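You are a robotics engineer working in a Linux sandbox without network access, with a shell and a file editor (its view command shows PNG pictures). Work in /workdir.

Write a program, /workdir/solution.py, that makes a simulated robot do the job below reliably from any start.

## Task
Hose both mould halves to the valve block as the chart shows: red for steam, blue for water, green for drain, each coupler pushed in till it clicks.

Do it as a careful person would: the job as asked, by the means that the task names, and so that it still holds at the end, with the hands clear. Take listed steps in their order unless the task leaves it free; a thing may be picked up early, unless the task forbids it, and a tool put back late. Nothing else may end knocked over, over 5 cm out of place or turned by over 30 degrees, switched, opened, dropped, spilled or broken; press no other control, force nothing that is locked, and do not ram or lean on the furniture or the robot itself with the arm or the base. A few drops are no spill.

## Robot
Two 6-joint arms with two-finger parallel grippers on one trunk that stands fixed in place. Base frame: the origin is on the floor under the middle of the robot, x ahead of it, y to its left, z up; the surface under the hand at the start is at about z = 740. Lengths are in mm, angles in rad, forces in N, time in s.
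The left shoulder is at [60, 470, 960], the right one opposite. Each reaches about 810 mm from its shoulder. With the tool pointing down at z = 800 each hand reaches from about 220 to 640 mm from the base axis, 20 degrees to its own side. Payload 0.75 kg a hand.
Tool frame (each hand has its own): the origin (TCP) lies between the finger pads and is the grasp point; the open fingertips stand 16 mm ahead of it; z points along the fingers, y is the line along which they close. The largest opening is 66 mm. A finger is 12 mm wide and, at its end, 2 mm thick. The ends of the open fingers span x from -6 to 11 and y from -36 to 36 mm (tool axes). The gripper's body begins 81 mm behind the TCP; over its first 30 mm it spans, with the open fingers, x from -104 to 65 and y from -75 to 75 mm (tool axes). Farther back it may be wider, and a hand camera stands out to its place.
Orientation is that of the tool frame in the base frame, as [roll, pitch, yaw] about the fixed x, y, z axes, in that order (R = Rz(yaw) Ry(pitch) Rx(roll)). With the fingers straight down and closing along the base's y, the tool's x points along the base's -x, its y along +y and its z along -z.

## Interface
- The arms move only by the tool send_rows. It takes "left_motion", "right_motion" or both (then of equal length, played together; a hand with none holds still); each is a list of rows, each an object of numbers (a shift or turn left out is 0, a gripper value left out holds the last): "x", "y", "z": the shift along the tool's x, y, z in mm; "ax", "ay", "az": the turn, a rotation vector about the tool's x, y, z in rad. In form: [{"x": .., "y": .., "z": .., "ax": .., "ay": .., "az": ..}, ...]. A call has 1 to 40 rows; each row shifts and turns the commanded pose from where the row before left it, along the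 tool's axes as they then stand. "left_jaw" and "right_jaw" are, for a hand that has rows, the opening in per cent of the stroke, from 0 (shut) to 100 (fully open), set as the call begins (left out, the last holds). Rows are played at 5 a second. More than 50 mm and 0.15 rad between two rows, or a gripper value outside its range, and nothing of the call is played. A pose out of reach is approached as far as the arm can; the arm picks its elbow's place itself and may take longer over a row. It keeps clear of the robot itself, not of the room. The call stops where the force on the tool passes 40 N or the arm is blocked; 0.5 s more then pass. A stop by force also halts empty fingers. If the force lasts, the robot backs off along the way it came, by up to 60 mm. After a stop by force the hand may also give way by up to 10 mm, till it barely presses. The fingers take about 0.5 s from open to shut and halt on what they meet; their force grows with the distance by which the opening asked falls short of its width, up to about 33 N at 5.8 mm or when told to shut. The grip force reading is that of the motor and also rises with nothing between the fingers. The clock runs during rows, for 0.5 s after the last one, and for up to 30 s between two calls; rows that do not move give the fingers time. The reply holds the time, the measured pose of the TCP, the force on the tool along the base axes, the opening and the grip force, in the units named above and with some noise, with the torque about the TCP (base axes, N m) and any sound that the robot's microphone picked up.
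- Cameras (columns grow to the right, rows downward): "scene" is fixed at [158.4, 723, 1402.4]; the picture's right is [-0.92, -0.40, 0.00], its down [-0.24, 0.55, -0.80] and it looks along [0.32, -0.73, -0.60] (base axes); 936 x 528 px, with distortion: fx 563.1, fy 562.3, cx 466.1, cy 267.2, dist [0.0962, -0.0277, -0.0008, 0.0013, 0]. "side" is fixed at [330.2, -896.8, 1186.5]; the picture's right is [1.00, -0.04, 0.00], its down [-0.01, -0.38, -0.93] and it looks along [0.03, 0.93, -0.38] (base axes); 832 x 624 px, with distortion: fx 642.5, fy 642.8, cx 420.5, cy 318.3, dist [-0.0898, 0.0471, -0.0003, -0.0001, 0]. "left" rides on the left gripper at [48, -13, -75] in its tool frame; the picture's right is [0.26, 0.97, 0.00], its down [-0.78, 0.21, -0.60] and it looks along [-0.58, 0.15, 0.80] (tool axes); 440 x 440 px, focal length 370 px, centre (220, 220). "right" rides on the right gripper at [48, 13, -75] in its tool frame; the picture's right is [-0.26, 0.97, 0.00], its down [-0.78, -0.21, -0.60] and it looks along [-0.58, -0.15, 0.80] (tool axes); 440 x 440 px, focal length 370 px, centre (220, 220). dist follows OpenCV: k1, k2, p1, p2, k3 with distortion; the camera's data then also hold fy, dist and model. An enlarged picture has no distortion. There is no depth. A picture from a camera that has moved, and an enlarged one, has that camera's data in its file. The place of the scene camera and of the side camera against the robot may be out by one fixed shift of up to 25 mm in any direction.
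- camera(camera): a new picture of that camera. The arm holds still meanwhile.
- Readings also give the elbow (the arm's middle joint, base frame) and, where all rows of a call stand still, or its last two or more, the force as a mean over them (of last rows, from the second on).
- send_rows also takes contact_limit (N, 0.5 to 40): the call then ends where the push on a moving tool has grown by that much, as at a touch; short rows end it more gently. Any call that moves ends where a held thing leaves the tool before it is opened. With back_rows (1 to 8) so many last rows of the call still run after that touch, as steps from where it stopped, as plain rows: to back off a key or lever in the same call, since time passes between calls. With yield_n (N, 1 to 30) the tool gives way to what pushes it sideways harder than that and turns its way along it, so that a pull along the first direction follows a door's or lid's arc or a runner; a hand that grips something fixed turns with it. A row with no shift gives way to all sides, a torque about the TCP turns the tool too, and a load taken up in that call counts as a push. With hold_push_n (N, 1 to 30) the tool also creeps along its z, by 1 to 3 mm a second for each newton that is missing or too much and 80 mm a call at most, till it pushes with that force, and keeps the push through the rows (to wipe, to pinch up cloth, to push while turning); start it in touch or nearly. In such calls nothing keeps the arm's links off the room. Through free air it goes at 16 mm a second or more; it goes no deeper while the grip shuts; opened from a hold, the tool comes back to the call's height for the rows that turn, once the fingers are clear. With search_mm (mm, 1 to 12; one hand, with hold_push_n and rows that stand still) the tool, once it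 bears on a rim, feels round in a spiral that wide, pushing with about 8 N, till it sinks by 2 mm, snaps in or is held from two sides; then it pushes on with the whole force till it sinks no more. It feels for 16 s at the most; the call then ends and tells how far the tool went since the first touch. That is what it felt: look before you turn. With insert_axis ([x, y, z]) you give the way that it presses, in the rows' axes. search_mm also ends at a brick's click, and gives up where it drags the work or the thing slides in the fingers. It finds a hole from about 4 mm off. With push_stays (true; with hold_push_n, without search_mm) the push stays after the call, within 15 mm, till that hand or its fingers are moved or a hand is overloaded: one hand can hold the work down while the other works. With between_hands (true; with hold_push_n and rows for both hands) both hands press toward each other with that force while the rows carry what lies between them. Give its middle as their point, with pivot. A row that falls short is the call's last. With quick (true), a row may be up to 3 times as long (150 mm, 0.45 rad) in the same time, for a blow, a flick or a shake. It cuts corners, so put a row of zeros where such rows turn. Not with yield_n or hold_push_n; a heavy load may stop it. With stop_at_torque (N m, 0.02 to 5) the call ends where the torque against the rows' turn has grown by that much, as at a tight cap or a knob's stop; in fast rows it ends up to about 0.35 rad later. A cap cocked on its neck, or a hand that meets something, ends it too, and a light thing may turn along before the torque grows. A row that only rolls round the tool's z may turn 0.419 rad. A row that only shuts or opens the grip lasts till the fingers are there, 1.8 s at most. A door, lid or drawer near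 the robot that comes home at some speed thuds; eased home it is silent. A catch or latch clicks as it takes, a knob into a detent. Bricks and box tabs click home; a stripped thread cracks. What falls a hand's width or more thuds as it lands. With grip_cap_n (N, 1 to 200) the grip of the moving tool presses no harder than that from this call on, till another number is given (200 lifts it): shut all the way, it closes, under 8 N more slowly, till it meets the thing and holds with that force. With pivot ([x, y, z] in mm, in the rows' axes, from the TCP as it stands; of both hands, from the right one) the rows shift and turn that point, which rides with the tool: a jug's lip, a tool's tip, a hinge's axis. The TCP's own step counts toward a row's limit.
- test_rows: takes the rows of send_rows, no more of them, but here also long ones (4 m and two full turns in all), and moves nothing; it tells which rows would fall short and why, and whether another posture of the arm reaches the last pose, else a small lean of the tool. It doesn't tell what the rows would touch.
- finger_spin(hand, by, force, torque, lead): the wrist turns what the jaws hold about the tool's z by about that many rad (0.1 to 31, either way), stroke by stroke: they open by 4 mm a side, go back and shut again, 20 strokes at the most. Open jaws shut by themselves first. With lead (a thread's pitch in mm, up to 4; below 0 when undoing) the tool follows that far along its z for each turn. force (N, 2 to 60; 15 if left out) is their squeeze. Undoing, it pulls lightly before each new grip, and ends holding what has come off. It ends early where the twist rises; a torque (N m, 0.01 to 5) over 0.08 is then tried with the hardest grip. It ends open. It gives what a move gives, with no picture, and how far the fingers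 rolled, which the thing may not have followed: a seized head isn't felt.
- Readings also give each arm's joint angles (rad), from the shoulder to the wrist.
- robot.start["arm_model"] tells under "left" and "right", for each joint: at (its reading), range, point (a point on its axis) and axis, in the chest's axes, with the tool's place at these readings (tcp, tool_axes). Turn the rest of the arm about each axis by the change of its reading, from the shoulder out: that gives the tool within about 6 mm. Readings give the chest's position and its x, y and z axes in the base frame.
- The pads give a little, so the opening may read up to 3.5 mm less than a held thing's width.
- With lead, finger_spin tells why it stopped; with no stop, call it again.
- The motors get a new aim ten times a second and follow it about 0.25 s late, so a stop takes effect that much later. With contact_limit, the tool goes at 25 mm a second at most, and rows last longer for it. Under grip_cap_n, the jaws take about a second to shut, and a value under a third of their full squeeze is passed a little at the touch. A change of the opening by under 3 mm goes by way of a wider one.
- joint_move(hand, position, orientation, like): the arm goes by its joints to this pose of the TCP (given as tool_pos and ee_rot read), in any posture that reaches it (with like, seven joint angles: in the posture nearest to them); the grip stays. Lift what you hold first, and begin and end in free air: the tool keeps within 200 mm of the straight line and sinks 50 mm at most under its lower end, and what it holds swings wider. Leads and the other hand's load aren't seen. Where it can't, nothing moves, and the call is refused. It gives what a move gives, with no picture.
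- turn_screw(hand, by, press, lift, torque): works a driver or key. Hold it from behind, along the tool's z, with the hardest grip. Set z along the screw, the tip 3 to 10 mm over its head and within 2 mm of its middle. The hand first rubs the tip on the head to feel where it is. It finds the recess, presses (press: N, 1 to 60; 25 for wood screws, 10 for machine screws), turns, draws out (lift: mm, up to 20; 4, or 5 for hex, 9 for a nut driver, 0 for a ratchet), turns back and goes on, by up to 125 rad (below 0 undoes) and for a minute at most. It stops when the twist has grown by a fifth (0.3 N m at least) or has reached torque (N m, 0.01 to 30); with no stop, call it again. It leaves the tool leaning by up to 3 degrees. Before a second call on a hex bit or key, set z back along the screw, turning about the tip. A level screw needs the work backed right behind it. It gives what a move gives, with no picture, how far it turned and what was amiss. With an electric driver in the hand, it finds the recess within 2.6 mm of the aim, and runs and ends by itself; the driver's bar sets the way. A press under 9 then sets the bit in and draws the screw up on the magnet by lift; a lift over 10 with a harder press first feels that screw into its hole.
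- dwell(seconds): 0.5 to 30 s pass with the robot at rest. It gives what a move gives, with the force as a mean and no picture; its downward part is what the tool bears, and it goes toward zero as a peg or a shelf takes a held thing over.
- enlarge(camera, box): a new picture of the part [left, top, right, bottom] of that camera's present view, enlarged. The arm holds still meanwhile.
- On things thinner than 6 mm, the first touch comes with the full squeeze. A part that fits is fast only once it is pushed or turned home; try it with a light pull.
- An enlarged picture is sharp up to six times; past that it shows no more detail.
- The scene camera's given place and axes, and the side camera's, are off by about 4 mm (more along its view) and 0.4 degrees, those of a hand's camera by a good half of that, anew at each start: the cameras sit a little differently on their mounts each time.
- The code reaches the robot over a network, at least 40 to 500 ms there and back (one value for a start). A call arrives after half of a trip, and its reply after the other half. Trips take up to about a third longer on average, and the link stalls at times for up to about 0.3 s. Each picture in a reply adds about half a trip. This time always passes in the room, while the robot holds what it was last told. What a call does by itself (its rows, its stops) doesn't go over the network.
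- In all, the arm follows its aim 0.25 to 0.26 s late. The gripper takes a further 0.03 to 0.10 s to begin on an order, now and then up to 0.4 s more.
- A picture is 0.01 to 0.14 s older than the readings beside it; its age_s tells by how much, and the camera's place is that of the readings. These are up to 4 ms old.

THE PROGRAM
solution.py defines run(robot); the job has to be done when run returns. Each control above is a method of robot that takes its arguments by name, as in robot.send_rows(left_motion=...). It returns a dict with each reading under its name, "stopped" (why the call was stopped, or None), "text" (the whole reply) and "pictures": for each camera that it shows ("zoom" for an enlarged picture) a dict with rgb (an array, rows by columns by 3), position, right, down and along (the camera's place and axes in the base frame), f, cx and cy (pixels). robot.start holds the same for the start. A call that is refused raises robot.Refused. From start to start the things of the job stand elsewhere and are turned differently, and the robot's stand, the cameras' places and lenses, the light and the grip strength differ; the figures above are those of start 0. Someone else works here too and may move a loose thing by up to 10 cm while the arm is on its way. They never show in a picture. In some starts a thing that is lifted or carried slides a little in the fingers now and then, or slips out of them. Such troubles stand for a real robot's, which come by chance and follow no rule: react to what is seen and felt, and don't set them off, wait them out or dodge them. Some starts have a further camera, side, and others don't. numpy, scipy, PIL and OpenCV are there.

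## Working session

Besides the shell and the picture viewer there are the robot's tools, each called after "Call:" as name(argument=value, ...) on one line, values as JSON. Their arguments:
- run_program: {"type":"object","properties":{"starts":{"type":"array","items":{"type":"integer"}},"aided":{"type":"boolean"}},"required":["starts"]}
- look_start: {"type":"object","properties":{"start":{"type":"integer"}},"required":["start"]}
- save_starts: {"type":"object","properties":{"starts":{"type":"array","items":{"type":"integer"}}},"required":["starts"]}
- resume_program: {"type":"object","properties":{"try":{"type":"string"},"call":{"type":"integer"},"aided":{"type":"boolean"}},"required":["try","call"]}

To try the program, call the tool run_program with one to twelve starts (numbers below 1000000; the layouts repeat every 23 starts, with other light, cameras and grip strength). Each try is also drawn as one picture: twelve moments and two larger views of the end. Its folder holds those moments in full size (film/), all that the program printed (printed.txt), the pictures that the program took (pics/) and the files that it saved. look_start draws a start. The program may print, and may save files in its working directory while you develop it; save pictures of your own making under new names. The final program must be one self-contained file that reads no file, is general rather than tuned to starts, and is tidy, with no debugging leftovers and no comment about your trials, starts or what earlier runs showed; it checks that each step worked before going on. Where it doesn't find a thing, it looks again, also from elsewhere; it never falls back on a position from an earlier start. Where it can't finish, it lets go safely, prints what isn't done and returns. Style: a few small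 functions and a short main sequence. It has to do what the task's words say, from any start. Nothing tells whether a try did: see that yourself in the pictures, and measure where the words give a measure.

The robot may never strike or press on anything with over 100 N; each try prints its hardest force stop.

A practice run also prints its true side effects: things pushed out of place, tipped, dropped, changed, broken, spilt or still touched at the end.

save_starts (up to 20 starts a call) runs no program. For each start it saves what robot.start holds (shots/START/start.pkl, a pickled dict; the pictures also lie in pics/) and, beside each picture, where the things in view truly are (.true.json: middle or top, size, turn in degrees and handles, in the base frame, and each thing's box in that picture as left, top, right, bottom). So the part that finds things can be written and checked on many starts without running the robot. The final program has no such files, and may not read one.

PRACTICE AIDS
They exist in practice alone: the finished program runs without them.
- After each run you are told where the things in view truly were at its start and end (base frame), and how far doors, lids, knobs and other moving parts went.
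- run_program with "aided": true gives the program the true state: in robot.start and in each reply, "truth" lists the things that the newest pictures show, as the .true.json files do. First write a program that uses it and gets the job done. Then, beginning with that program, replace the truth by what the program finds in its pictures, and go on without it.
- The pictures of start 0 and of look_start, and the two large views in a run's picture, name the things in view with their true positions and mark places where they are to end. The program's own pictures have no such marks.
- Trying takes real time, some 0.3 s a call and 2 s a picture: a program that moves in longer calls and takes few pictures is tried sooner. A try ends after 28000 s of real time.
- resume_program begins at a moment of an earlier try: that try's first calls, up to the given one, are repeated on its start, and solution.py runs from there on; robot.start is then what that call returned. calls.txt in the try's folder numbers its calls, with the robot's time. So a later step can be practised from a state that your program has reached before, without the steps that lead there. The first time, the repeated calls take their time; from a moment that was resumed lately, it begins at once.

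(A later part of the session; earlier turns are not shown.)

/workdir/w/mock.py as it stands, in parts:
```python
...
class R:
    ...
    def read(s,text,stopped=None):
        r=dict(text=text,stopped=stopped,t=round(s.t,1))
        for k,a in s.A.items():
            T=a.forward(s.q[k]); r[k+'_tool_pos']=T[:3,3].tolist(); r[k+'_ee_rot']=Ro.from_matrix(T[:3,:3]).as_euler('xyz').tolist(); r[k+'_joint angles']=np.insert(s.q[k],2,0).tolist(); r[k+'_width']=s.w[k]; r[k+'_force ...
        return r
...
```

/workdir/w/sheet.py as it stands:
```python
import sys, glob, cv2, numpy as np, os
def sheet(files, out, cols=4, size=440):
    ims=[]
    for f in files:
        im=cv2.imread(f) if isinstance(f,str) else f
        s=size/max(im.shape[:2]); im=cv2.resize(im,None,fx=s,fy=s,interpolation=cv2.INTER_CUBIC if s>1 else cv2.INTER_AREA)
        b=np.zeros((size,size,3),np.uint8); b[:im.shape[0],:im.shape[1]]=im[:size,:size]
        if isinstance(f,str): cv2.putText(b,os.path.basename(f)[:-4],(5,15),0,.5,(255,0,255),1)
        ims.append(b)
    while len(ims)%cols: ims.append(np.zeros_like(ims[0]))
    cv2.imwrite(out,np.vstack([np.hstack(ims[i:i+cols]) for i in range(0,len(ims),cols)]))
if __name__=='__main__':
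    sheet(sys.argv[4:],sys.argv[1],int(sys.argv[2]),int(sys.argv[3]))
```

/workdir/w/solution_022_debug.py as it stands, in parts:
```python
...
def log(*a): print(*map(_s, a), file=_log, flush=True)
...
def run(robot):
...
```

View /workdir/w/s.jpg

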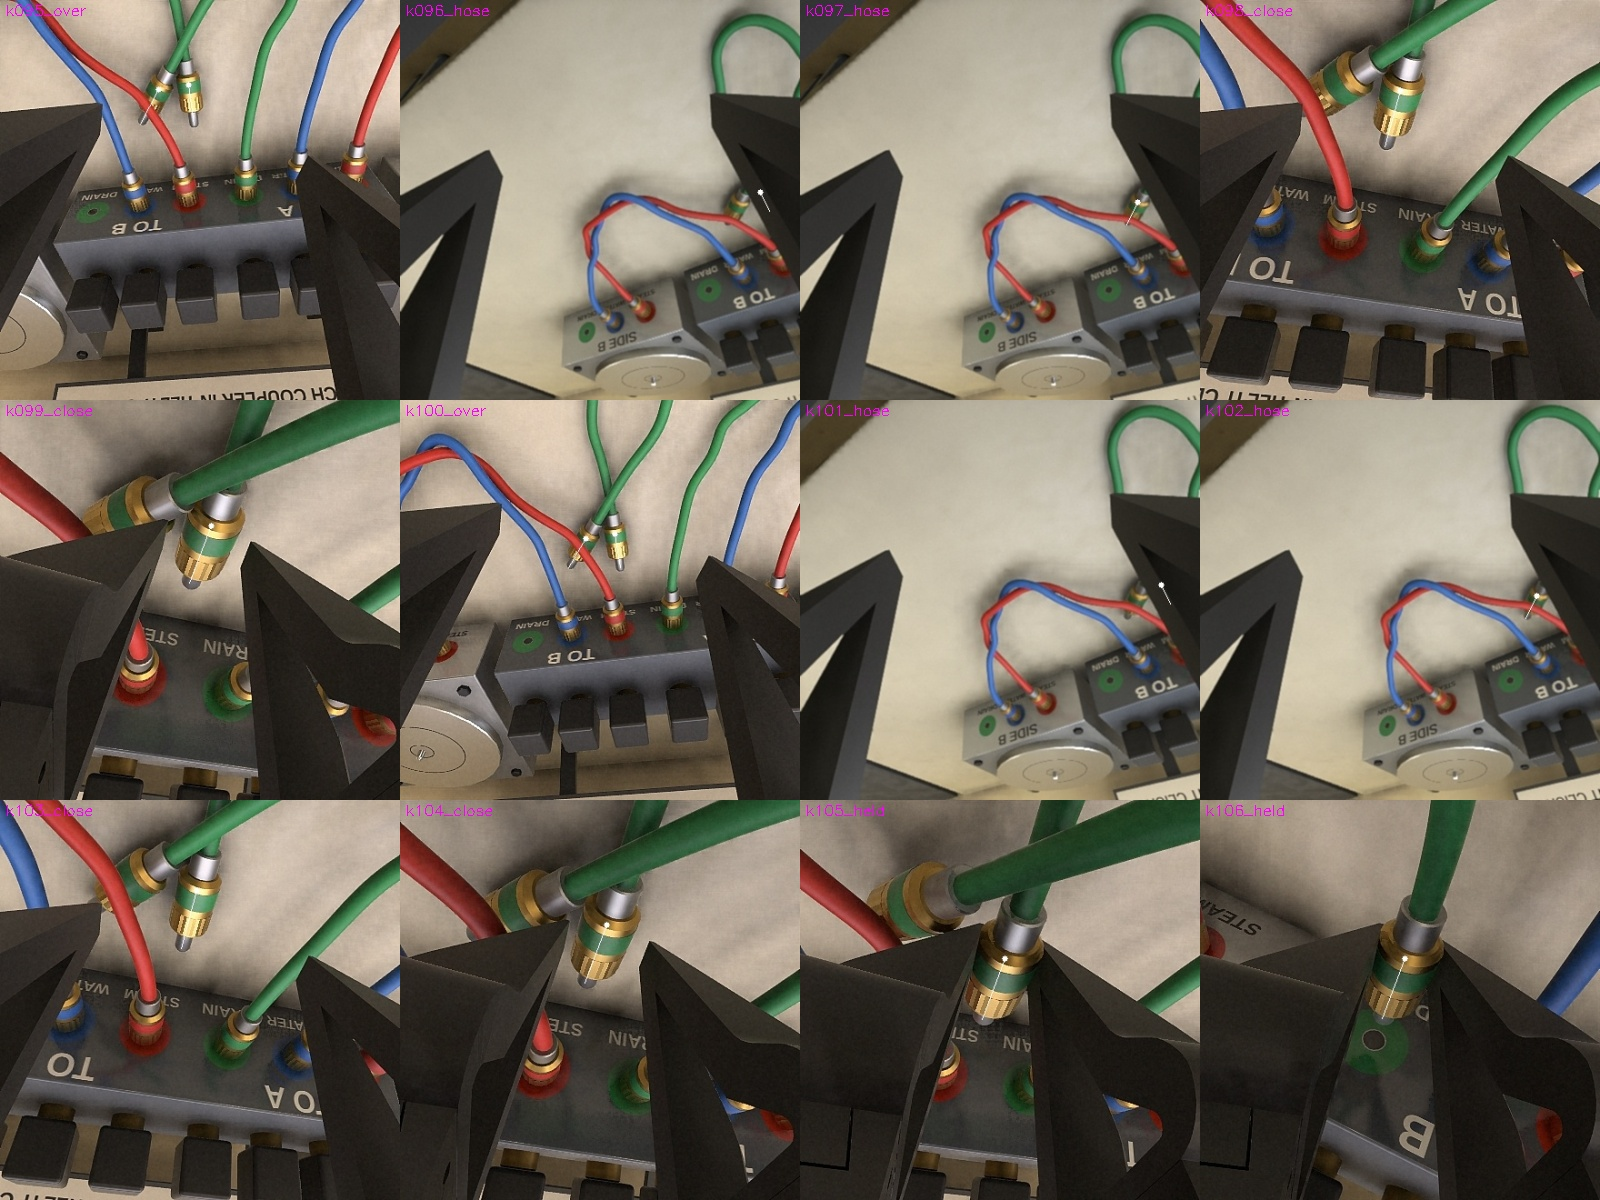

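```bash
cd /workdir && d=runs/022_start179; python3 w/ev.py $d | cut -c1-900; python3 w/sheet.py w/s.jpg 5 380 $(ls $d/k0[0-4]* | grep -E "close|over" | sed -n 4,23p); grep -nE "^close|way in|FAILED" $d/log.txt | sed -n 4,26p | cut -c1-200
```

```text
022_start179  r6@1(relay)_ l6@6ppp!p ok; r9@11 X(something is i); r9@14 X(something is i); r9@17L77 r9@24 X(something is i); r9@27L105^8OR r9@36 l9@37(relay) r9@38 l9@39(relay) X(is not where i); r9@42L77FR X(fingers did no); r9@49L63 r9@56 X(something is i); r10@59L231 r7@68~ppp!p ok; r10@73pp!p ok; l11@78(relay)L196 r8@86pp!p ok; r11@91pp!p ok; l5@96pp!p ok; l2@101pp!p ok; l1@106L189 l4@114pp!p ok; l1@119ppp!p ok; l0@126L182^10 l3@134ppp!p ok; l0@139pppp!p ok; r9@145L112 X(hose is caught); r9@160L56 r9@167~ X(something is i); r9@170L119OR r9@177 r9@178 X(is not where i); r9@181L140^8 X(fingers did no); r9@188L147 X(hose is caught); r9@195 X(is not where i);
58:close <R [468.2   7.3 749.5] [1.0, -0.02, 0.0] q0.57> <R [462.3   8.8 759.6] [1.0, -0.02, -0.01] q0.72>
60:way in 0.00 4.00 [0. 0. 0.] 0.07 0.00 0.00
68:close <R [462.3   8.8 759.6] [1.0, -0.02, -0.01] q0.72> <R [462.1   8.8 759.7] [1.0, -0.02, -0.02] q0.75>
130:close <R [411.5 -72.8 749.5] [0.36, -0.93, 0.0] q0.52> <R [410.2 -73.5 750.7] [0.4, -0.91, -0.09] q0.79>
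132:way in 0.00 4.00 [0. 0. 0.] 0.05 0.00 0.00
140:close <R [410.2 -73.5 750.7] [0.4, -0.91, -0.09] q0.79> <R [410.  -73.1 751.3] [0.4, -0.91, -0.1] q0.80>
153:FAILED [9] something is in the way of the fingers
161:close <R [417.2 -72.4 749.5] [0.32, -0.95, 0.0] q0.67> <R [415.8 -73.8 750.1] [0.38, -0.92, -0.08] q0.80>
163:way in 0.00 4.00 [0. 0. 0.] 0.05 0.00 0.00
171:close <R [415.8 -73.8 750.1] [0.38, -0.92, -0.08] q0.80> <R [415.7 -73.2 751. ] [0.38, -0.92, -0.09] q0.80>
184:FAILED [9] something is in the way of the fingers
240:close <R [441.8 -67.5 749.5] [0.79, -0.62, 0.0] q0.59> <R [441.  -68.1 750.6] [0.8, -0.59, -0.05] q0.77>
242:way in 0.00 8.00 [0. 0. 0.] 0.12 0.00 0.00
250:close <R [441.  -68.1 750.6] [0.8, -0.59, -0.05] q0.77> <R [440.8 -68.  750.8] [0.8, -0.6, -0.05] q0.75>
263:FAILED [9] something is in the way of the fingers
328:close <R [461.9 104.1 749.5] [0.92, 0.38, 0.0] q0.44> <R [462.9 103.8 749. ] [-0.93, -0.37, -0.0] q0.35>
335:close <R [462.9 103.8 749. ] [-0.93, -0.37, -0.0] q0.35> <R [461.2 104.1 749.9] [0.93, 0.37, -0.0] q0.26>
342:close <R [461.2 104.1 749.9] [0.93, 0.37, -0.0] q0.26> <R [461.9 103.4 749.5] [-0.91, -0.42, 0.0] q0.38>
345:FAILED [9] the coupler is not where it was
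385:FAILED [9] the fingers did not close on the hose
451:close <R [417.2 -40.3 749.5] [0.71, -0.71, 0.0] q0.51> <R [415.8 -40.7 750.9] [0.73, -0.67, -0.1] q0.75>
453:way in 0.00 4.00 [0. 0. 0.] 0.09 0.00 0.00
461:close <R [415.8 -40.7 750.9] [0.73, -0.67, -0.1] q0.75> <R [417.6 -40.8 751.1] [0.77, -0.63, -0.09] q0.77>
```

View /workdir/w/s.jpg

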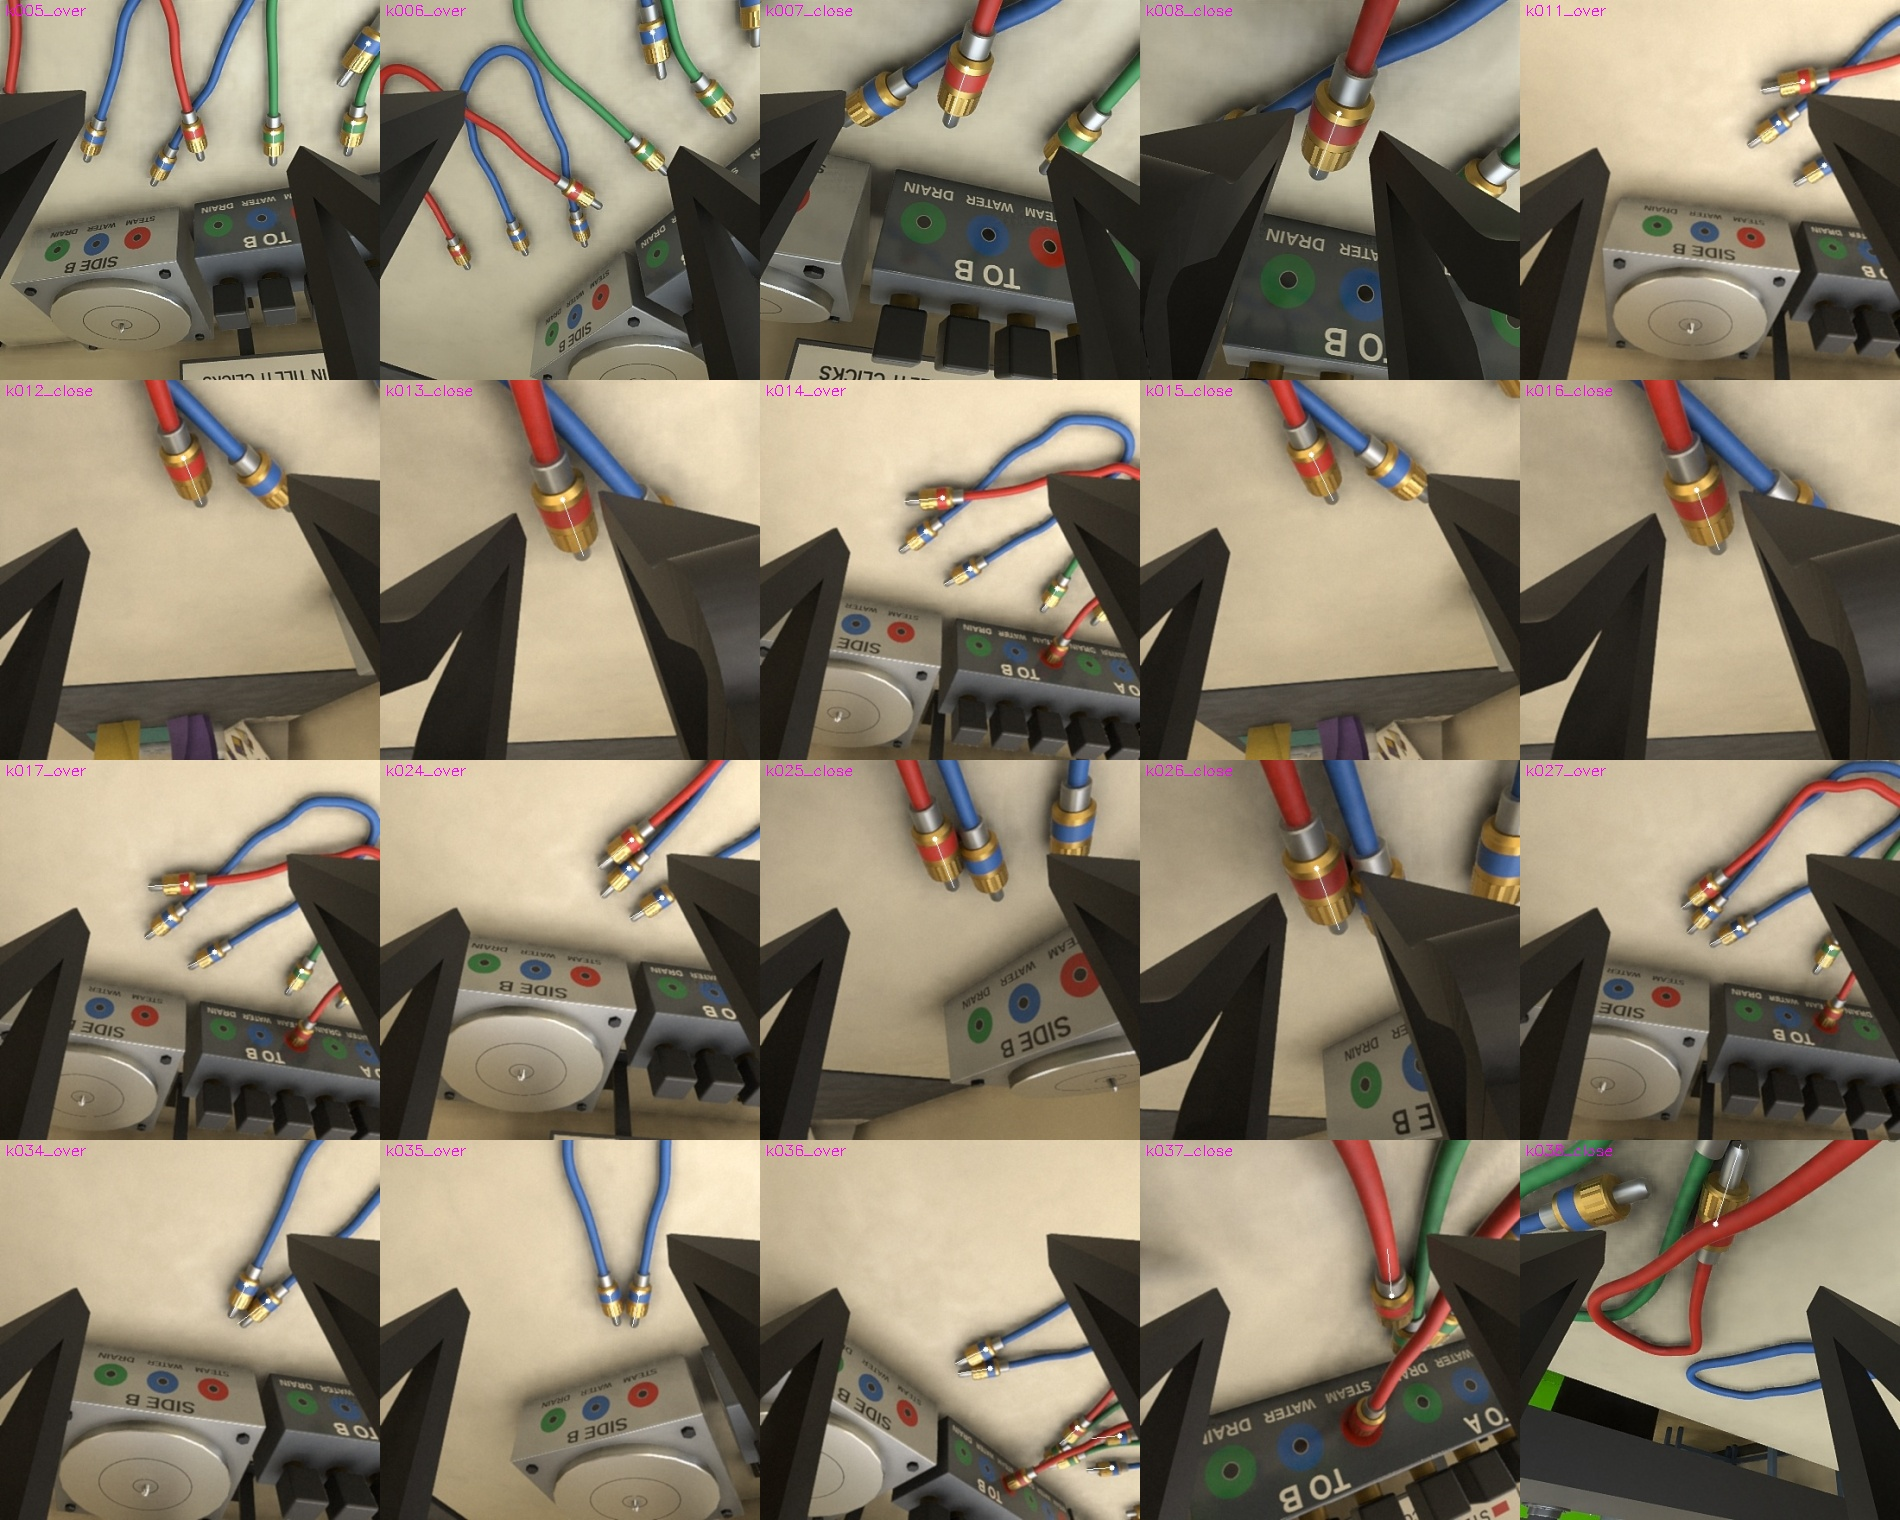

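```bash
cd /workdir && cat > w/inway.py <<'EOF'
import sys,re,glob
pat=sys.argv[1]
for d in sys.argv[2:]:
    L=open(d+'/log.txt').read().split('\n')
    for i,l in enumerate(L):
        if l.startswith('TROUBLE') and pat in l:
            j=max(k for k in range(i) if L[k].startswith('PIC') )
            w=max(k for k in range(i) if L[k].startswith('way in') )
            offs=[re.search(r'\[(.*?)\]',x)[1].split()[2] for x in L[j:i] if x.startswith('   off')]
            F=[re.search(r'F \[(.*?)\]',x)[1].split()[2] for x in L[j:i] if ' F [' in x]
            f=glob.glob(d+'/k%03d_*'%int(L[j].split()[1]))[0]
            print(f, L[w][7:], 'dz',offs,'Fz',F, re.findall(r'<. \[.*?\]',L[j-1])[-1])
EOF
python3 w/inway.py "in the way" runs/020_* runs/021_* runs/022_* > w/inway.txt; cut -c6-220 w/inway.txt; python3 - <<'EOF'
import subprocess,shutil,os
os.makedirs('/workdir/w/tmp',exist_ok=True)
fs=[]
for l in open('/workdir/w/inway.txt'):
    f=l.split()[0]; g='/workdir/w/tmp/'+f.split('/')[1][9:]+'_'+f.split('/')[2][1:4]+'.jpg'; shutil.copy('/workdir/'+f,g); fs.append(g)
subprocess.run(['python3','/workdir/w/sheet.py','/workdir/w/s.jpg','5','360']+fs[:25])
EOF
```

```text
020_start129/k003_above.jpg 0.00 4.00 [0.42 3.98 0.  ] 0.07 0.02 0.00 dz ['-1.6', '8.6', '12.2', '16.1'] Fz ['2.', '15.9', '22.6', '26.2'] <R [ 374.9 -145.5  751. ]
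020_start133/k013_above.jpg 0.00 4.00 [0. 0. 0.] 0.07 0.00 0.00 dz ['1.7', '7.3', '10.7', '14.5'] Fz ['2.4', '9.8', '13.1', '16.5'] <R [408.6 -69.7 751.6]
020_start133/k016_above.jpg 0.00 8.00 [0. 0. 0.] 0.04 0.00 0.00 dz ['0.8', '8.5', '12.', '15.5'] Fz ['3.1', '10.4', '13.2', '16.8'] <R [412.  -73.6 751.3]
021_start145/k008_close.jpg 0.00 4.00 [ 7.85 -4.28  0.1 ] 0.14 0.12 0.01 dz ['6.6', '18.5', '22.4', '25.9'] Fz ['1.9', '20.1', '24.3', '25.1'] <R [406.   20.3 750.7]
021_start158/k115_close.jpg 0.00 8.00 [ 5.05 -7.38  0.14] 0.00 0.00 0.01 dz ['2.3', '9.9', '12.4', '15.2'] Fz ['7.6', '17.', '20.', '25.2'] <G [ 545.6 -121.4  748.9]
021_start160/k130_close.jpg -0.15 4.00 [ -3.5  -21.25  -0.11] 0.20 0.48 0.01 dz ['6.6', '15.3', '18.5', '22.4'] Fz ['-4.4', '17.5', '21.1', '25.4'] <R [490.1  46.8 748.1]
022_start145/k008_close.jpg 0.00 4.00 [ 7.83 -4.32  0.07] 0.12 0.12 0.01 dz ['6.7', '18.7', '22.3'] Fz ['1.8', '17.9', '20.4'] <R [408.4  19.3 750.1]
022_start168/k049_close.jpg 0.00 4.00 [0. 0. 0.] 0.06 0.00 0.00 dz ['1.2', '6.3'] Fz ['3.1', '27.3'] <G [364.  378.4 751.3]
022_start168/k089_close.jpg 0.00 4.00 [-1.66 -3.64  0.  ] 0.24 0.07 0.01 dz ['2.5', '6.4'] Fz ['13.', '24.8'] <G [456.3 140.8 751.1]
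022_start173/k034_close.jpg 0.00 4.00 [ -0.52 -11.3    0.21] 0.24 0.12 0.00 dz ['0.5', '7.5', '10.4', '13.5'] Fz ['3.1', '9.3', '10.9', '14.8'] <B [461.  -79.4 747.2]
022_start173/k099_close.jpg 0.00 4.00 [0. 0. 0.] 0.05 0.00 0.00 dz ['4.2', '14.8', '18.3'] Fz ['6.7', '17.1', '22.5'] <G [469.4 118.1 750.5]
022_start179/k013_close.jpg 0.00 4.00 [0. 0. 0.] 0.05 0.00 0.00 dz ['-0.1', '7.4', '10.8', '14.4'] Fz ['2.5', '8.8', '12.', '16.8'] <R [410.  -73.1 751.3]
022_start179/k016_close.jpg 0.00 4.00 [0. 0. 0.] 0.05 0.00 0.00 dz ['1.2', '8.', '11.4', '15.1'] Fz ['1.9', '9.8', '14.2', '17.8'] <R [415.7 -73.2 751. ]
022_start179/k026_close.jpg 0.00 8.00 [0. 0. 0.] 0.12 0.00 0.00 dz ['1.6', '11.7', '14.4', '17.3'] Fz ['4.7', '9.8', '12.7', '17.8'] <R [440.8 -68.  750.8]
022_start179/k058_close.jpg 0.00 4.00 [0. 0. 0.] 0.09 0.00 0.00 dz ['-2.', '7.7', '10.9', '14.6'] Fz ['2.4', '7.8', '13.9', '16.5'] <R [417.6 -40.8 751.1]
022_start179/k169_close.jpg 0.30 4.00 [-22.55 -16.6    0.  ] 0.25 0.23 0.00 dz ['0.1', '8.', '11.5', '16.3'] Fz ['2.9', '10.9', '17.4', '24.1'] <R [414.5 -89.3 751.5]
022_start191/k008_close.jpg 0.00 4.00 [ 7.81 -4.36  0.05] 0.13 0.09 0.00 dz ['6.6', '18.6'] Fz ['0.9', '18.6'] <R [410.8  20.2 750.6]
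```

View /workdir/w/s.jpg

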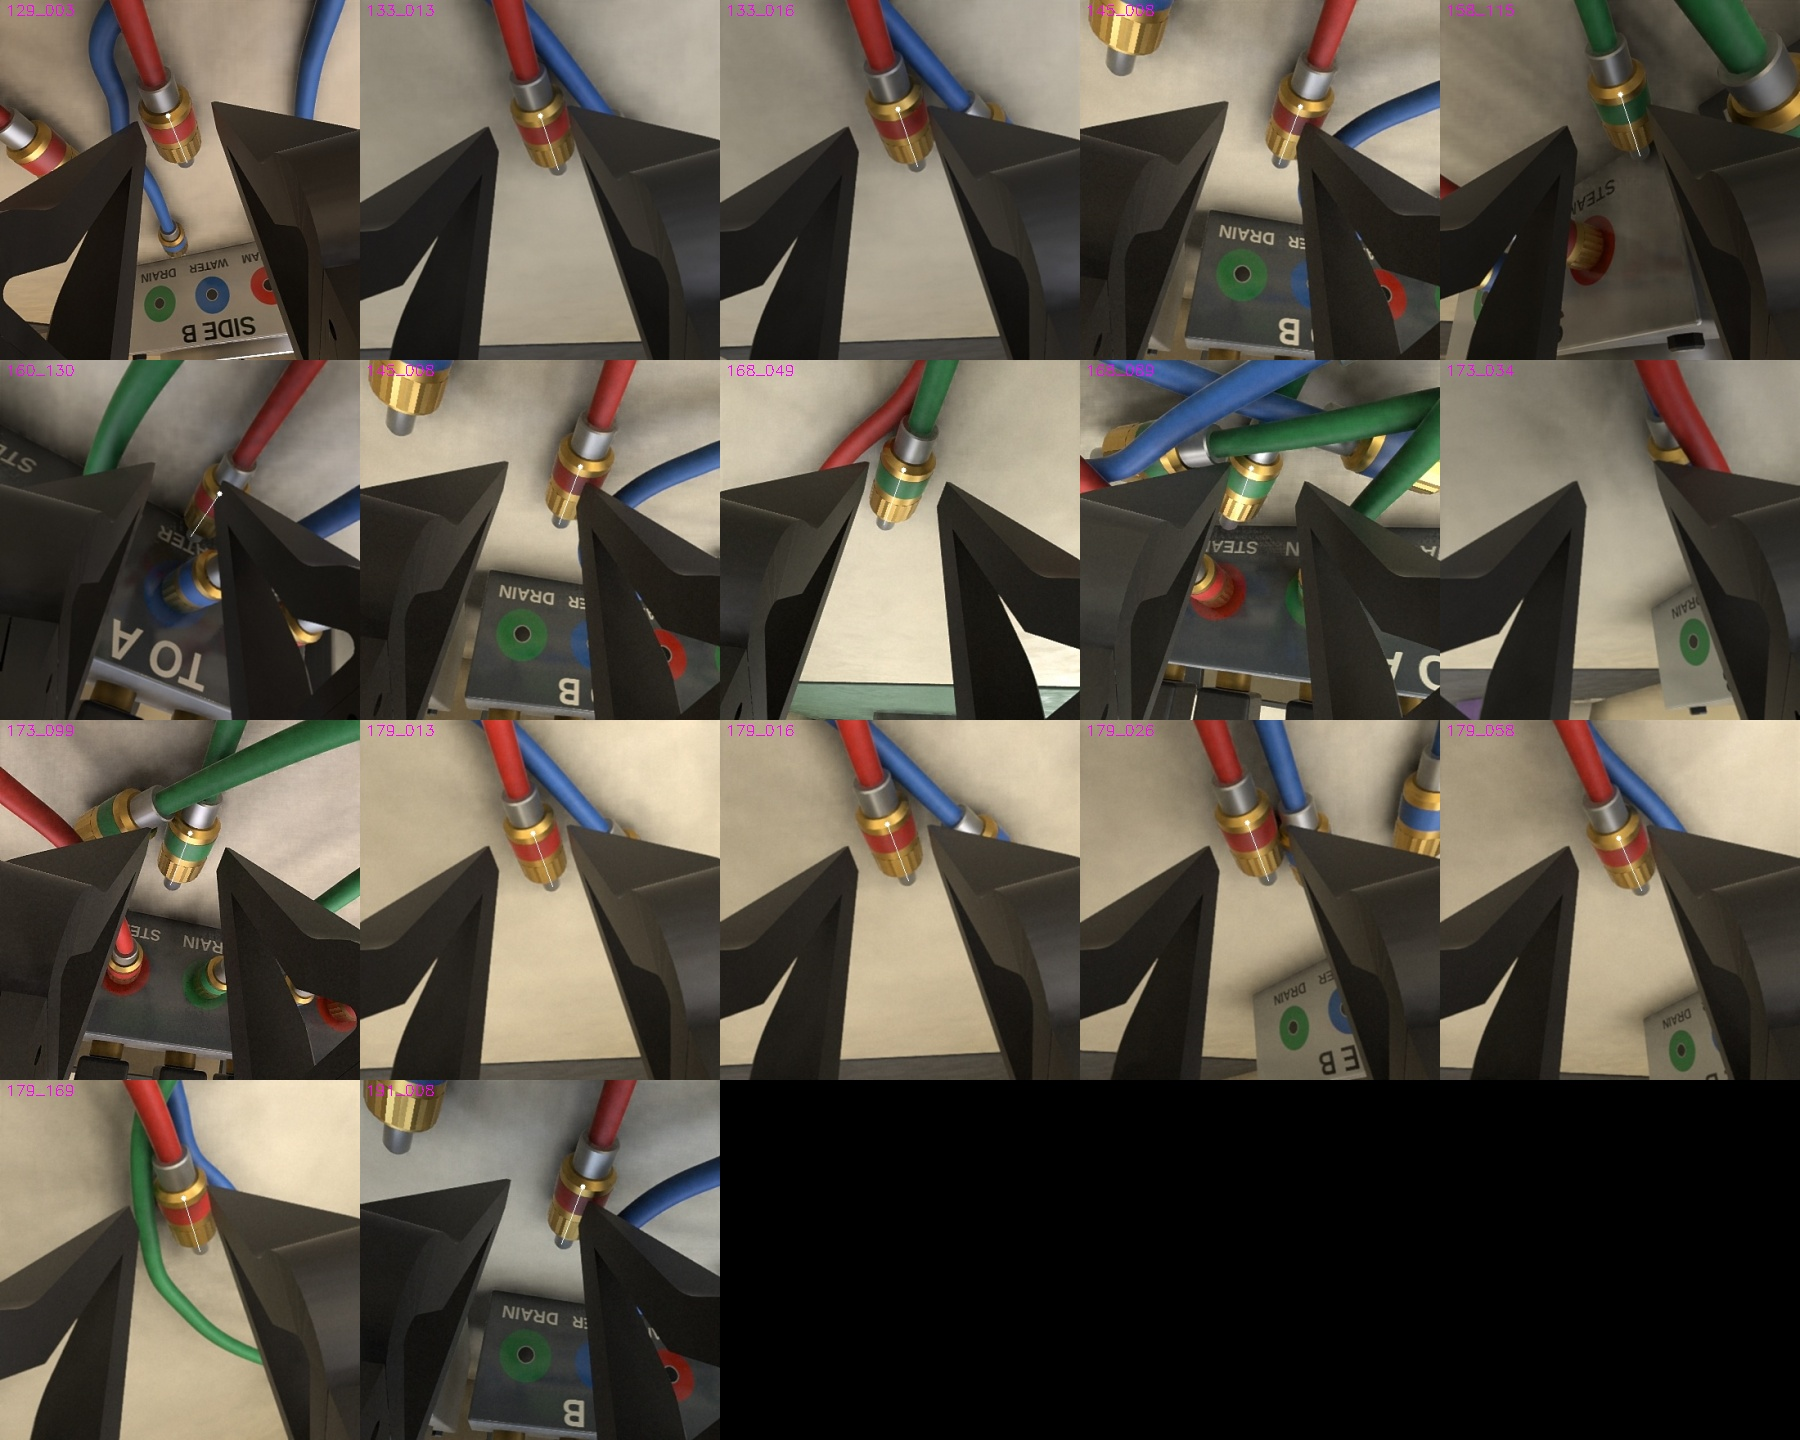

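```bash
cd /workdir && d=runs/022_start145; n=$(grep -n "PIC 7 " $d/log.txt | cut -d: -f1); sed -n "$((n-1)),$((n+22))p" $d/log.txt | cut -c1-170; d=runs/022_start168; n=$(grep -n "PIC 49 " $d/log.txt | cut -d: -f1); sed -n "$((n-1)),$((n+6))p" $d/log.txt | cut -c1-170; python3 w/sheet.py w/s.jpg 3 440 runs/022_start145/k00[6-9]* runs/022_start145/k01[01]*
```

```text
close <R [414.3   9.1 749.5] [1.0, -0.03, 0.0] q0.44> <R [413.9   9.1 750.8] [1.0, -0.04, 0.01] q0.77>
PIC 7 close
way in 0.00 4.00 [ 7.83 -4.32  0.07] 0.12 0.12 0.01
l t 54.40 at [405.9   8.8 805.8] lag [ 1 -4 -5 12 -8 -8] F [-6.5 10.1  1.5] w 1.40
   off [ 0.9  3.3 -0.5] [-0.1  0.5  0.6]
l t 55.20 at [411.6   5.  788.5] lag [ -2  -4  -2   6 -15  -1] F [-5.8 10.   2.4] w 1.40
   off [-0.4 -0.2  0.9] [ 0.6 -0.3 -0.7]
l t 56.10 at [416.2   5.  777.9] lag [ 0 -3 -4 15 -8 10] F [-6.4  9.8  2.9] w 1.40
   off [ 0.7 -0.  -0.4] [-0.4  0.1  0.3]
l t 56.90 at [411.7   9.1 776.9] lag [ 16 -28  21  15  -9   1] F [ 7.5 -9.1 -1.4] w 1.40
   off [ 4.  -0.3 -1.3] [ 0.1 -0.6  0.3]
l t 58.20 at [408.4   7.7 776.7] lag [ 10 -28  20  13 -13   0] F [ 5.7 -7.2 -1.8] w 26.30
close <R [413.9   9.1 750.8] [1.0, -0.04, 0.01] q0.77> <R [408.4  19.3 750.1] [1.0, 0.04, 0.01] q0.58>
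PIC 8 close
l t 59.50 at [405.2  15.5 776.5] lag [ -1 -16  19  18  -4   8] F [ 5.6 -9.6  1.8] w 26.30
   off [ 0.2 -3.7  6.7] [-0.6 -0.5 -0.7]
l t 60.90 at [408.1   9.6 776.3] lag [-14  24  21  19 -21   4] F [-8.8  8.5 17.9] w 27.00
   off [-1.4 -9.8 18.7] [-1.2 -1.  -0.3]
l t 62.20 at [410.3   9.6 776.2] lag [-12  34  28  20 -16  -6] F [-4.6  2.9 20.4] w 21.20
   off [-0.6 -9.8 22.3] [-1.4 -1.2 -0.5]
TROUBLE something is in the way of the fingers
l t 64.20 at [388.7  12.5 876.8] lag [  5 -29 -11  18   1  -7] F [-0.9  0.2 -4.5] w 30.20
   off [ -8.8   2.4 -13.2] [ 1.4  1.6 -0.1]
FAILED [6, 9] something is in the way of the fingers
close <G [363.7 377.9 751.1] [0.46, 0.88, -0.06] q0.80> <G [364.  378.4 751.3] [0.47, 0.88, -0.07] q0.75>
PIC 49 close
l t 332.20 at [365.  375.7 771.4] lag [-5 13  7 -6 -8 10] F [ 0.7 -1.   3.1] w 25.90
   off [ 1.7 -1.2  1.2] [-0.1 -0.2  0. ]
l t 333.60 at [366.7 376.4 764.1] lag [-14  33   8  -9 -16  10] F [-8.1 -1.6 27.3] w 24.10
   off [ 1.7 -3.7  6.3] [-0.2 -0.7 -0.3]
TROUBLE something is in the way of the fingers
l t 335.90 at [360.7 366.2 883.9] lag [  2 -17  -9   5  12 -12] F [-0.3  0.2 -5.1] w 30.10
```

View /workdir/w/s.jpg

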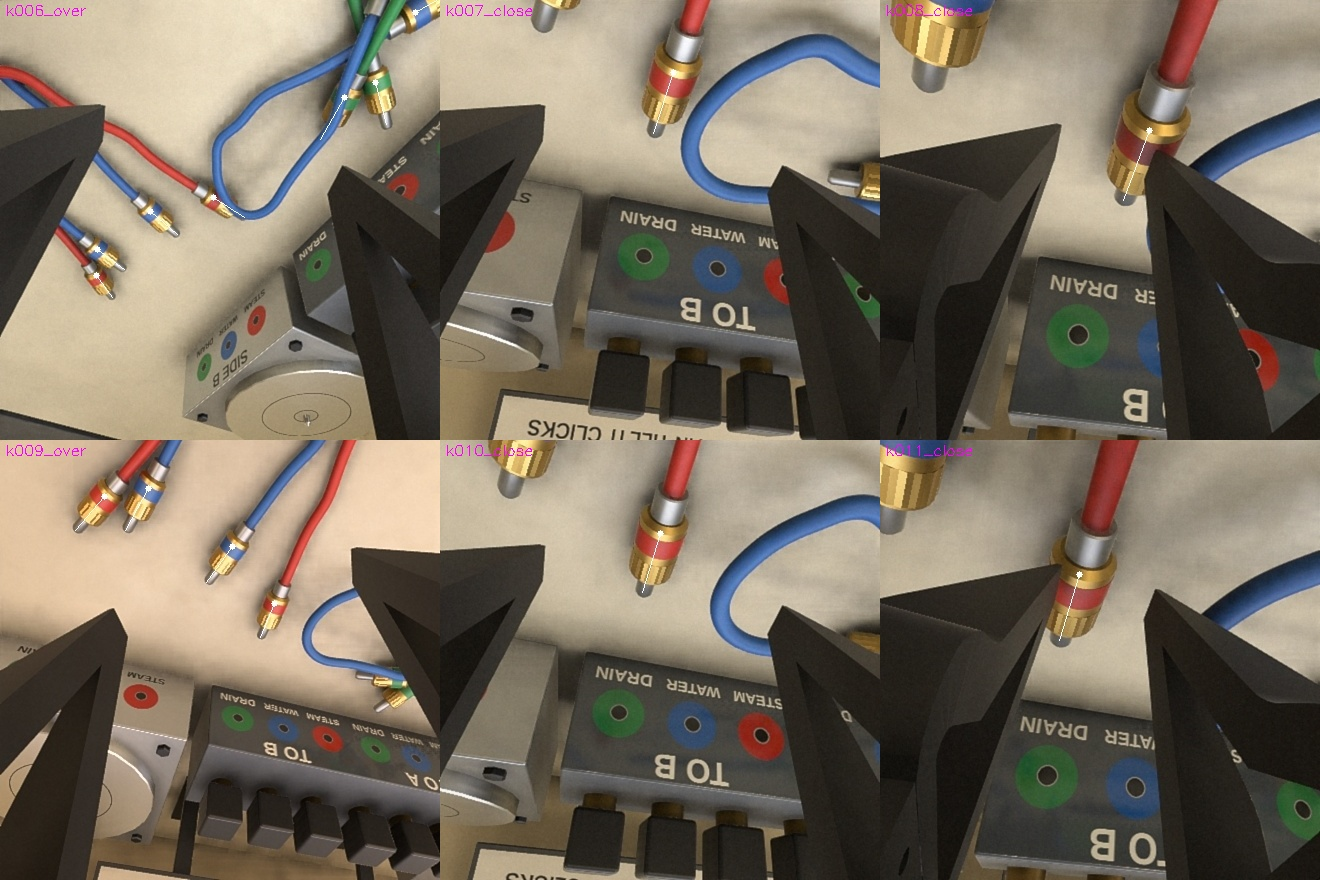

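```bash
cd /workdir && cat > w/takes.py <<'EOF'
import sys,re,glob
n=0
for d in sys.argv[1:]:
    L=open(d+'/log.txt').read().split('\n')
    for i,l in enumerate(L):
        if l.startswith('way in'):
            j=next((k for k in range(i,len(L)) if L[k].startswith(('PIC','TROUBLE'))),None)
            e=next((k for k in range(j,len(L)) if L[k].startswith(('held','TROUBLE'))),None)
            if e is None or e==j: continue
            offs=[re.search(r'\[(.*?)\]',x)[1].split() for x in L[j:e] if x.startswith('   off')]
            F=[re.search(r'F \[(.*?)\]',x)[1].split()[2] for x in L[j:e] if ' F [' in x]
            n+=1
            if len(offs)>2: print(d[5:],L[j].split()[1],'dz',[o[2] for o in offs],'Fz',F,L[e][:40])
print(n)
EOF
python3 w/takes.py runs/020_* runs/021_* runs/022_* | grep -v "in the way" | cut -c1-200
```

```text
020_start118 57 dz ['0.6', '3.7', '4.4', '0.6'] Fz ['3.6', '7.8', '11.7', '5.5', '5.6'] held <G [2.5 0.8 6.5] [-0.94, -0.0, 0.34
020_start121 30 dz ['6.2', '7.1', '8.6'] Fz ['7.2', '9.7', '13.2', '15.3'] held <B [12.2  4.3  8.9] [-0.93, 0.01, 0
020_start122 9 dz ['2.5', '6.4', '6.1'] Fz ['0.6', '4.4', '3.4', '2.'] TROUBLE the fingers closed on 0 mm, whic
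020_start122 14 dz ['4.9', '4.8', '4.9', '1.1'] Fz ['2.8', '5.8', '7.4', '-2.5', '0.1'] TROUBLE the fingers closed on 0 mm, whic
020_start122 100 dz ['0.4', '2.4', '3.', '3.9'] Fz ['4.', '4.1', '11.3', '-5.', '0.1'] held <B [ 5.1 -0.5 10.8] [-0.94, 0.0, 0.
020_start125 49 dz ['5.8', '17.7', '21.2', '25.5'] Fz ['11.2', '28.6', '32.1', '4.1'] TROUBLE the move was stopped: stopped in
020_start127 31 dz ['-0.7', '2.2', '5.5', '9.'] Fz ['2.6', '12.4', '18.8', '21.7', '25.3'] held <B [ 2.2  2.5 10.8] [-0.85, -0.02, 
020_start127 99 dz ['0.8', '3.7', '4.9', '1.8'] Fz ['3.2', '7.', '10.1', '-1.1', '-0.2'] held <G [ 4.9 -1.2 10.1] [-0.94, 0.0, 0.
020_start129 26 dz ['-0.4', '8.2', '8.5', '10.5', '3.9'] Fz ['1.3', '13.', '13.6', '12.7', '-0.1', '-0.8'] held <R [5.7 2.8 8.2] [-0.9, -0.0, 0.44]
020_start129 48 dz ['0.9', '1.5', '5.2'] Fz ['3.1', '6.5', '10.5', '10.3'] held <B [ 2.1 -1.   9.3] [-0.94, -0.0, 0
021_start142 7 dz ['3.3', '4.3', '7.7', '11.3', '3.5'] Fz ['2.3', '5.', '10.9', '7.8', '0.8', '2.4'] held <R [ 9.4  3.8 11.5] [-0.93, -0.0, 0
021_start142 16 dz ['-0.3', '5.4', '5.5'] Fz ['2.6', '9.', '9.5', '7.7'] held <R [ 2.3 -1.7  5.5] [-0.94, 0.0, 0.
021_start143 10 dz ['0.1', '4.', '1.3', '-2.2'] Fz ['3.', '7.8', '5.5', '-5.', '0.3'] held <R [4.4 4.4 2.8] [-0.94, 0.01, 0.34
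021_start145 41 dz ['-1.5', '1.4', '4.5', '8.4'] Fz ['2.5', '3.1', '8.8', '11.3', '13.3'] held <B [-0.8 -1.4 10.7] [-0.94, -0.01, 
021_start145 54 dz ['-0.3', '5.6', '9.2', '13.7'] Fz ['3.2', '22.1', '28.2', '8.5'] TROUBLE a move was stopped
021_start145 57 dz ['-0.4', '5.6', '9.', '12.2'] Fz ['3.5', '19.6', '24.2', '37.3', '31.4'] held <G [ 3.8  8.4 10.2] [-0.94, 0.03, 0
021_start145 97 dz ['0.3', '6.2', '9.5', '14.5'] Fz ['3.5', '22.8', '29.8', '6.6'] TROUBLE a move was stopped
021_start145 100 dz ['1.4', '6.5', '9.9', '14.5'] Fz ['3.6', '20.3', '28.', '6.7'] TROUBLE a move was stopped
021_start145 108 dz ['-0.9', '6.8', '11.4'] Fz ['3.3', '26.8', '7.5'] TROUBLE a move was stopped
021_start145 116 dz ['0.3', '7.7', '10.6', '16.2'] Fz ['2.', '26.5', '34.', '6.9'] TROUBLE a move was stopped
021_start145 124 dz ['1.', '6.8', '10.2', '8.'] Fz ['3.4', '25.8', '31.8', '2.5'] TROUBLE a move was stopped
021_start145 137 dz ['0.3', '4.7', '8.1', '11.5'] Fz ['3.6', '16.1', '21.8', '30.2', '25.4'] held <B [ 0.4  9.6 10.8] [-0.93, 0.02, 0
021_start149 31 dz ['-2.1', '1.3', '4.'] Fz ['3.9', '3.6', '7.8', '6.1'] held <B [ 0.1 -3.3  9.4] [-0.94, -0.0, 0
021_start149 90 dz ['-1.6', '1.4', '4.9'] Fz ['4.6', '10.7', '19.6', '15.5'] held <R [1.3 3.8 9.7] [-0.94, 0.01, 0.35
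021_start154 48 dz ['1.5', '3.1', '5.3'] Fz ['2.2', '5.', '7.7', '9.3'] held <G [ 2.5 -2.5  9.4] [-0.94, -0.01, 
021_start160 65 dz ['0.2', '1.8', '4.7'] Fz ['3.3', '7.8', '12.2', '12.4'] held <G [ 4.9 -3.4 10.2] [-0.94, 0.0, 0.
022_start145 37 dz ['5.9', '2.9', '4.4', '0.7'] Fz ['2.4', '3.8', '6.2', '5.1', '5.'] held <B [3.3 0.7 8.8] [-0.94, 0.0, 0.34]
022_start145 76 dz ['-0.1', '3.3', '6.9', '1.4'] Fz ['4.1', '12.5', '20.9', '6.', '4.5'] held <G [3.9 1.3 8. ] [-0.94, 0.01, 0.34
022_start158 77 dz ['0.5', '4.2', '6.3', '9.7', '0.3'] Fz ['2.6', '9.4', '10.7', '18.1', '1.8', '5.1'] held <B [ 3.1 -0.1 10.4] [-0.94, 0.0, 0.
022_start158 100 dz ['2.7', '4.2', '5.', '3.9'] Fz ['6.3', '12.5', '14.5', '2.3', '2.'] held <R [ 6.3 -0.3 11.1] [-0.94, -0.0, 0
022_start168 34 dz ['0.5', '1.2', '4.'] Fz ['2.2', '6.2', '10.3', '11.1'] held <B [-1.4 -0.5 10.7] [-0.94, -0.01, 
022_start168 52 dz ['-0.4', '4.5', '1.'] Fz ['3.5', '21.3', '11.6', '4.2'] held <G [ 3.9 -0.4 10.4] [-0.94, -0.01, 
022_start168 96 dz ['2.2', '7.9', '10.1', '11.9', '4.'] Fz ['4.7', '15.3', '16.4', '22.', '6.', '4.3'] held <G [ 5.  -5.  12.2] [-0.94, -0.01, 
022_start173 39 dz ['6.3', '8.3', '7.7', '10.7'] Fz ['2.6', '7.6', '6.4', '8.8', '9.2'] held <B [ 4.5 -4.5  9.4] [-0.94, -0.01, 
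022_start175 8 dz ['-0.9', '4.6', '7.7', '11.4', '-1.7'] Fz ['1.6', '10.3', '15.2', '19.', '1.6', '1.5'] held <R [3.9 0.9 7. ] [-0.94, 0.0, 0.34]
022_start179 75 dz ['-4.5', '3.7', '4.4', '1.9'] Fz ['2.', '2.', '6.2', '1.', '1.4'] held <B [ 4.8 -3.2  8.8] [-0.94, 0.0, 0.
022_start191 11 dz ['7.', '18.7', '5.1'] Fz ['1.4', '17.8', '10.2', '12.'] TROUBLE the fingers closed on 0 mm, whic
022_start191 55 dz ['-0.1', '2.2', '4.4'] Fz ['3.8', '5.6', '7.9', '7.4'] held <B [ 1.5 -3.   8.6] [-0.94, -0.01, 
022_start191 94 dz ['-0.4', '2.8', '2.4', '0.5'] Fz ['3.', '6.5', '4.5', '-6.2', '-0.1'] held <G [ 3.6 -1.4  6.2] [-0.94, -0.0, 0
502
```

```bash
cd /workdir && for d in runs/02[012]_*; do grep -H -B3 -A2 "out of reach," $d/log.txt | grep -v "^--" | sed 's/log.txt//' | grep -E " t |off" | cut -c6-420; done | head -60
```

```text
021_start145/-   off [3.5 1.1 0.6] [ 0.1 -0.7  0.1]
021_start145/-l t 510.90 at [420.4 516.7 759.5] lag [   3   -5   -9 -209  -11  204] F [-4.4  0.1  2.7] w 17.30
021_start145/:l t 511.90 at [418.6 519.3 759.3] lag [   14  -143    69 -1060    14  1070] F [5.4 1.1 0.2] w 17.30 left hand out of reach, approached as far as the arm can: row 2 (row 2: the arm can't take that pose from this posture; short by 4.0 mm and 0.017 rad)
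021_start145/-   off [ 15.    9.1 -27.5] [0.7 0.4 0.5]
022_start179/-r t 191.20 at [388.8 -89.9 776.2] lag [  9  18  20 -15  12   3] F [7.9 9.  2.4] w 6.90
022_start179/-   off [ 1.7 -1.1  3.7] [ 0.4 -0.3 -0.2]
022_start179/:r t 193.30 at [392.1 -85.2 775.3] lag [   8 -189  -82  -16  320   -2] F [-0.2  0.7  0.5] w 30.00 right hand out of reach, approached as far as the arm can: row 1 (row 1: the arm can't take that pose from this posture; short by 0.0 mm and 0.07 rad)
022_start179/-   off [   3.5    5.  -114.7] [ 1.2 -1.  -0.3]
022_start179/-r t 921.40 at [391.9 -89.  774.2] lag [  1  19  10 -12  17  -1] F [6.7 6.6 2.7] w 6.60
022_start179/-   off [ 4.8 -0.1  1.7] [-0.1 -0.6 -0.1]
022_start179/:r t 924.00 at [393.8 -85.6 774.2] lag [   1 -185 -114  -13  317  -19] F [ 0.5  1.3 -1.1] w 30.70 right hand out of reach, approached as far as the arm can: row 1 (row 1: the arm can't take that pose from this posture; short by 0.0 mm and 0.052 rad)
022_start179/-   off [   2.3    3.3 -115.8] [ 1.  -0.7 -0.3]
022_start191/-l t 644.10 at [376.3 451.8 803.8] lag [ -10   20    8  348  -18 -352] F [1.1 1.2 3.1] w 2.20
022_start191/-   off [-1.8  1.8 -0.9] [0.7 0.1 0.6]
022_start191/:l t 645.10 at [375.7 452.  801.1] lag [ -17  101  -32 -700  -83  684] F [-1.9 -0.2  3.7] w 2.20 left hand out of reach, approached as far as the arm can: row 1 (row 1: the arm can't take that pose from this posture; short by 19.0 mm and 0.035 rad)
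022_start191/-   off [-10.9   2.8  14.6] [0.7 0.4 1.1]
```

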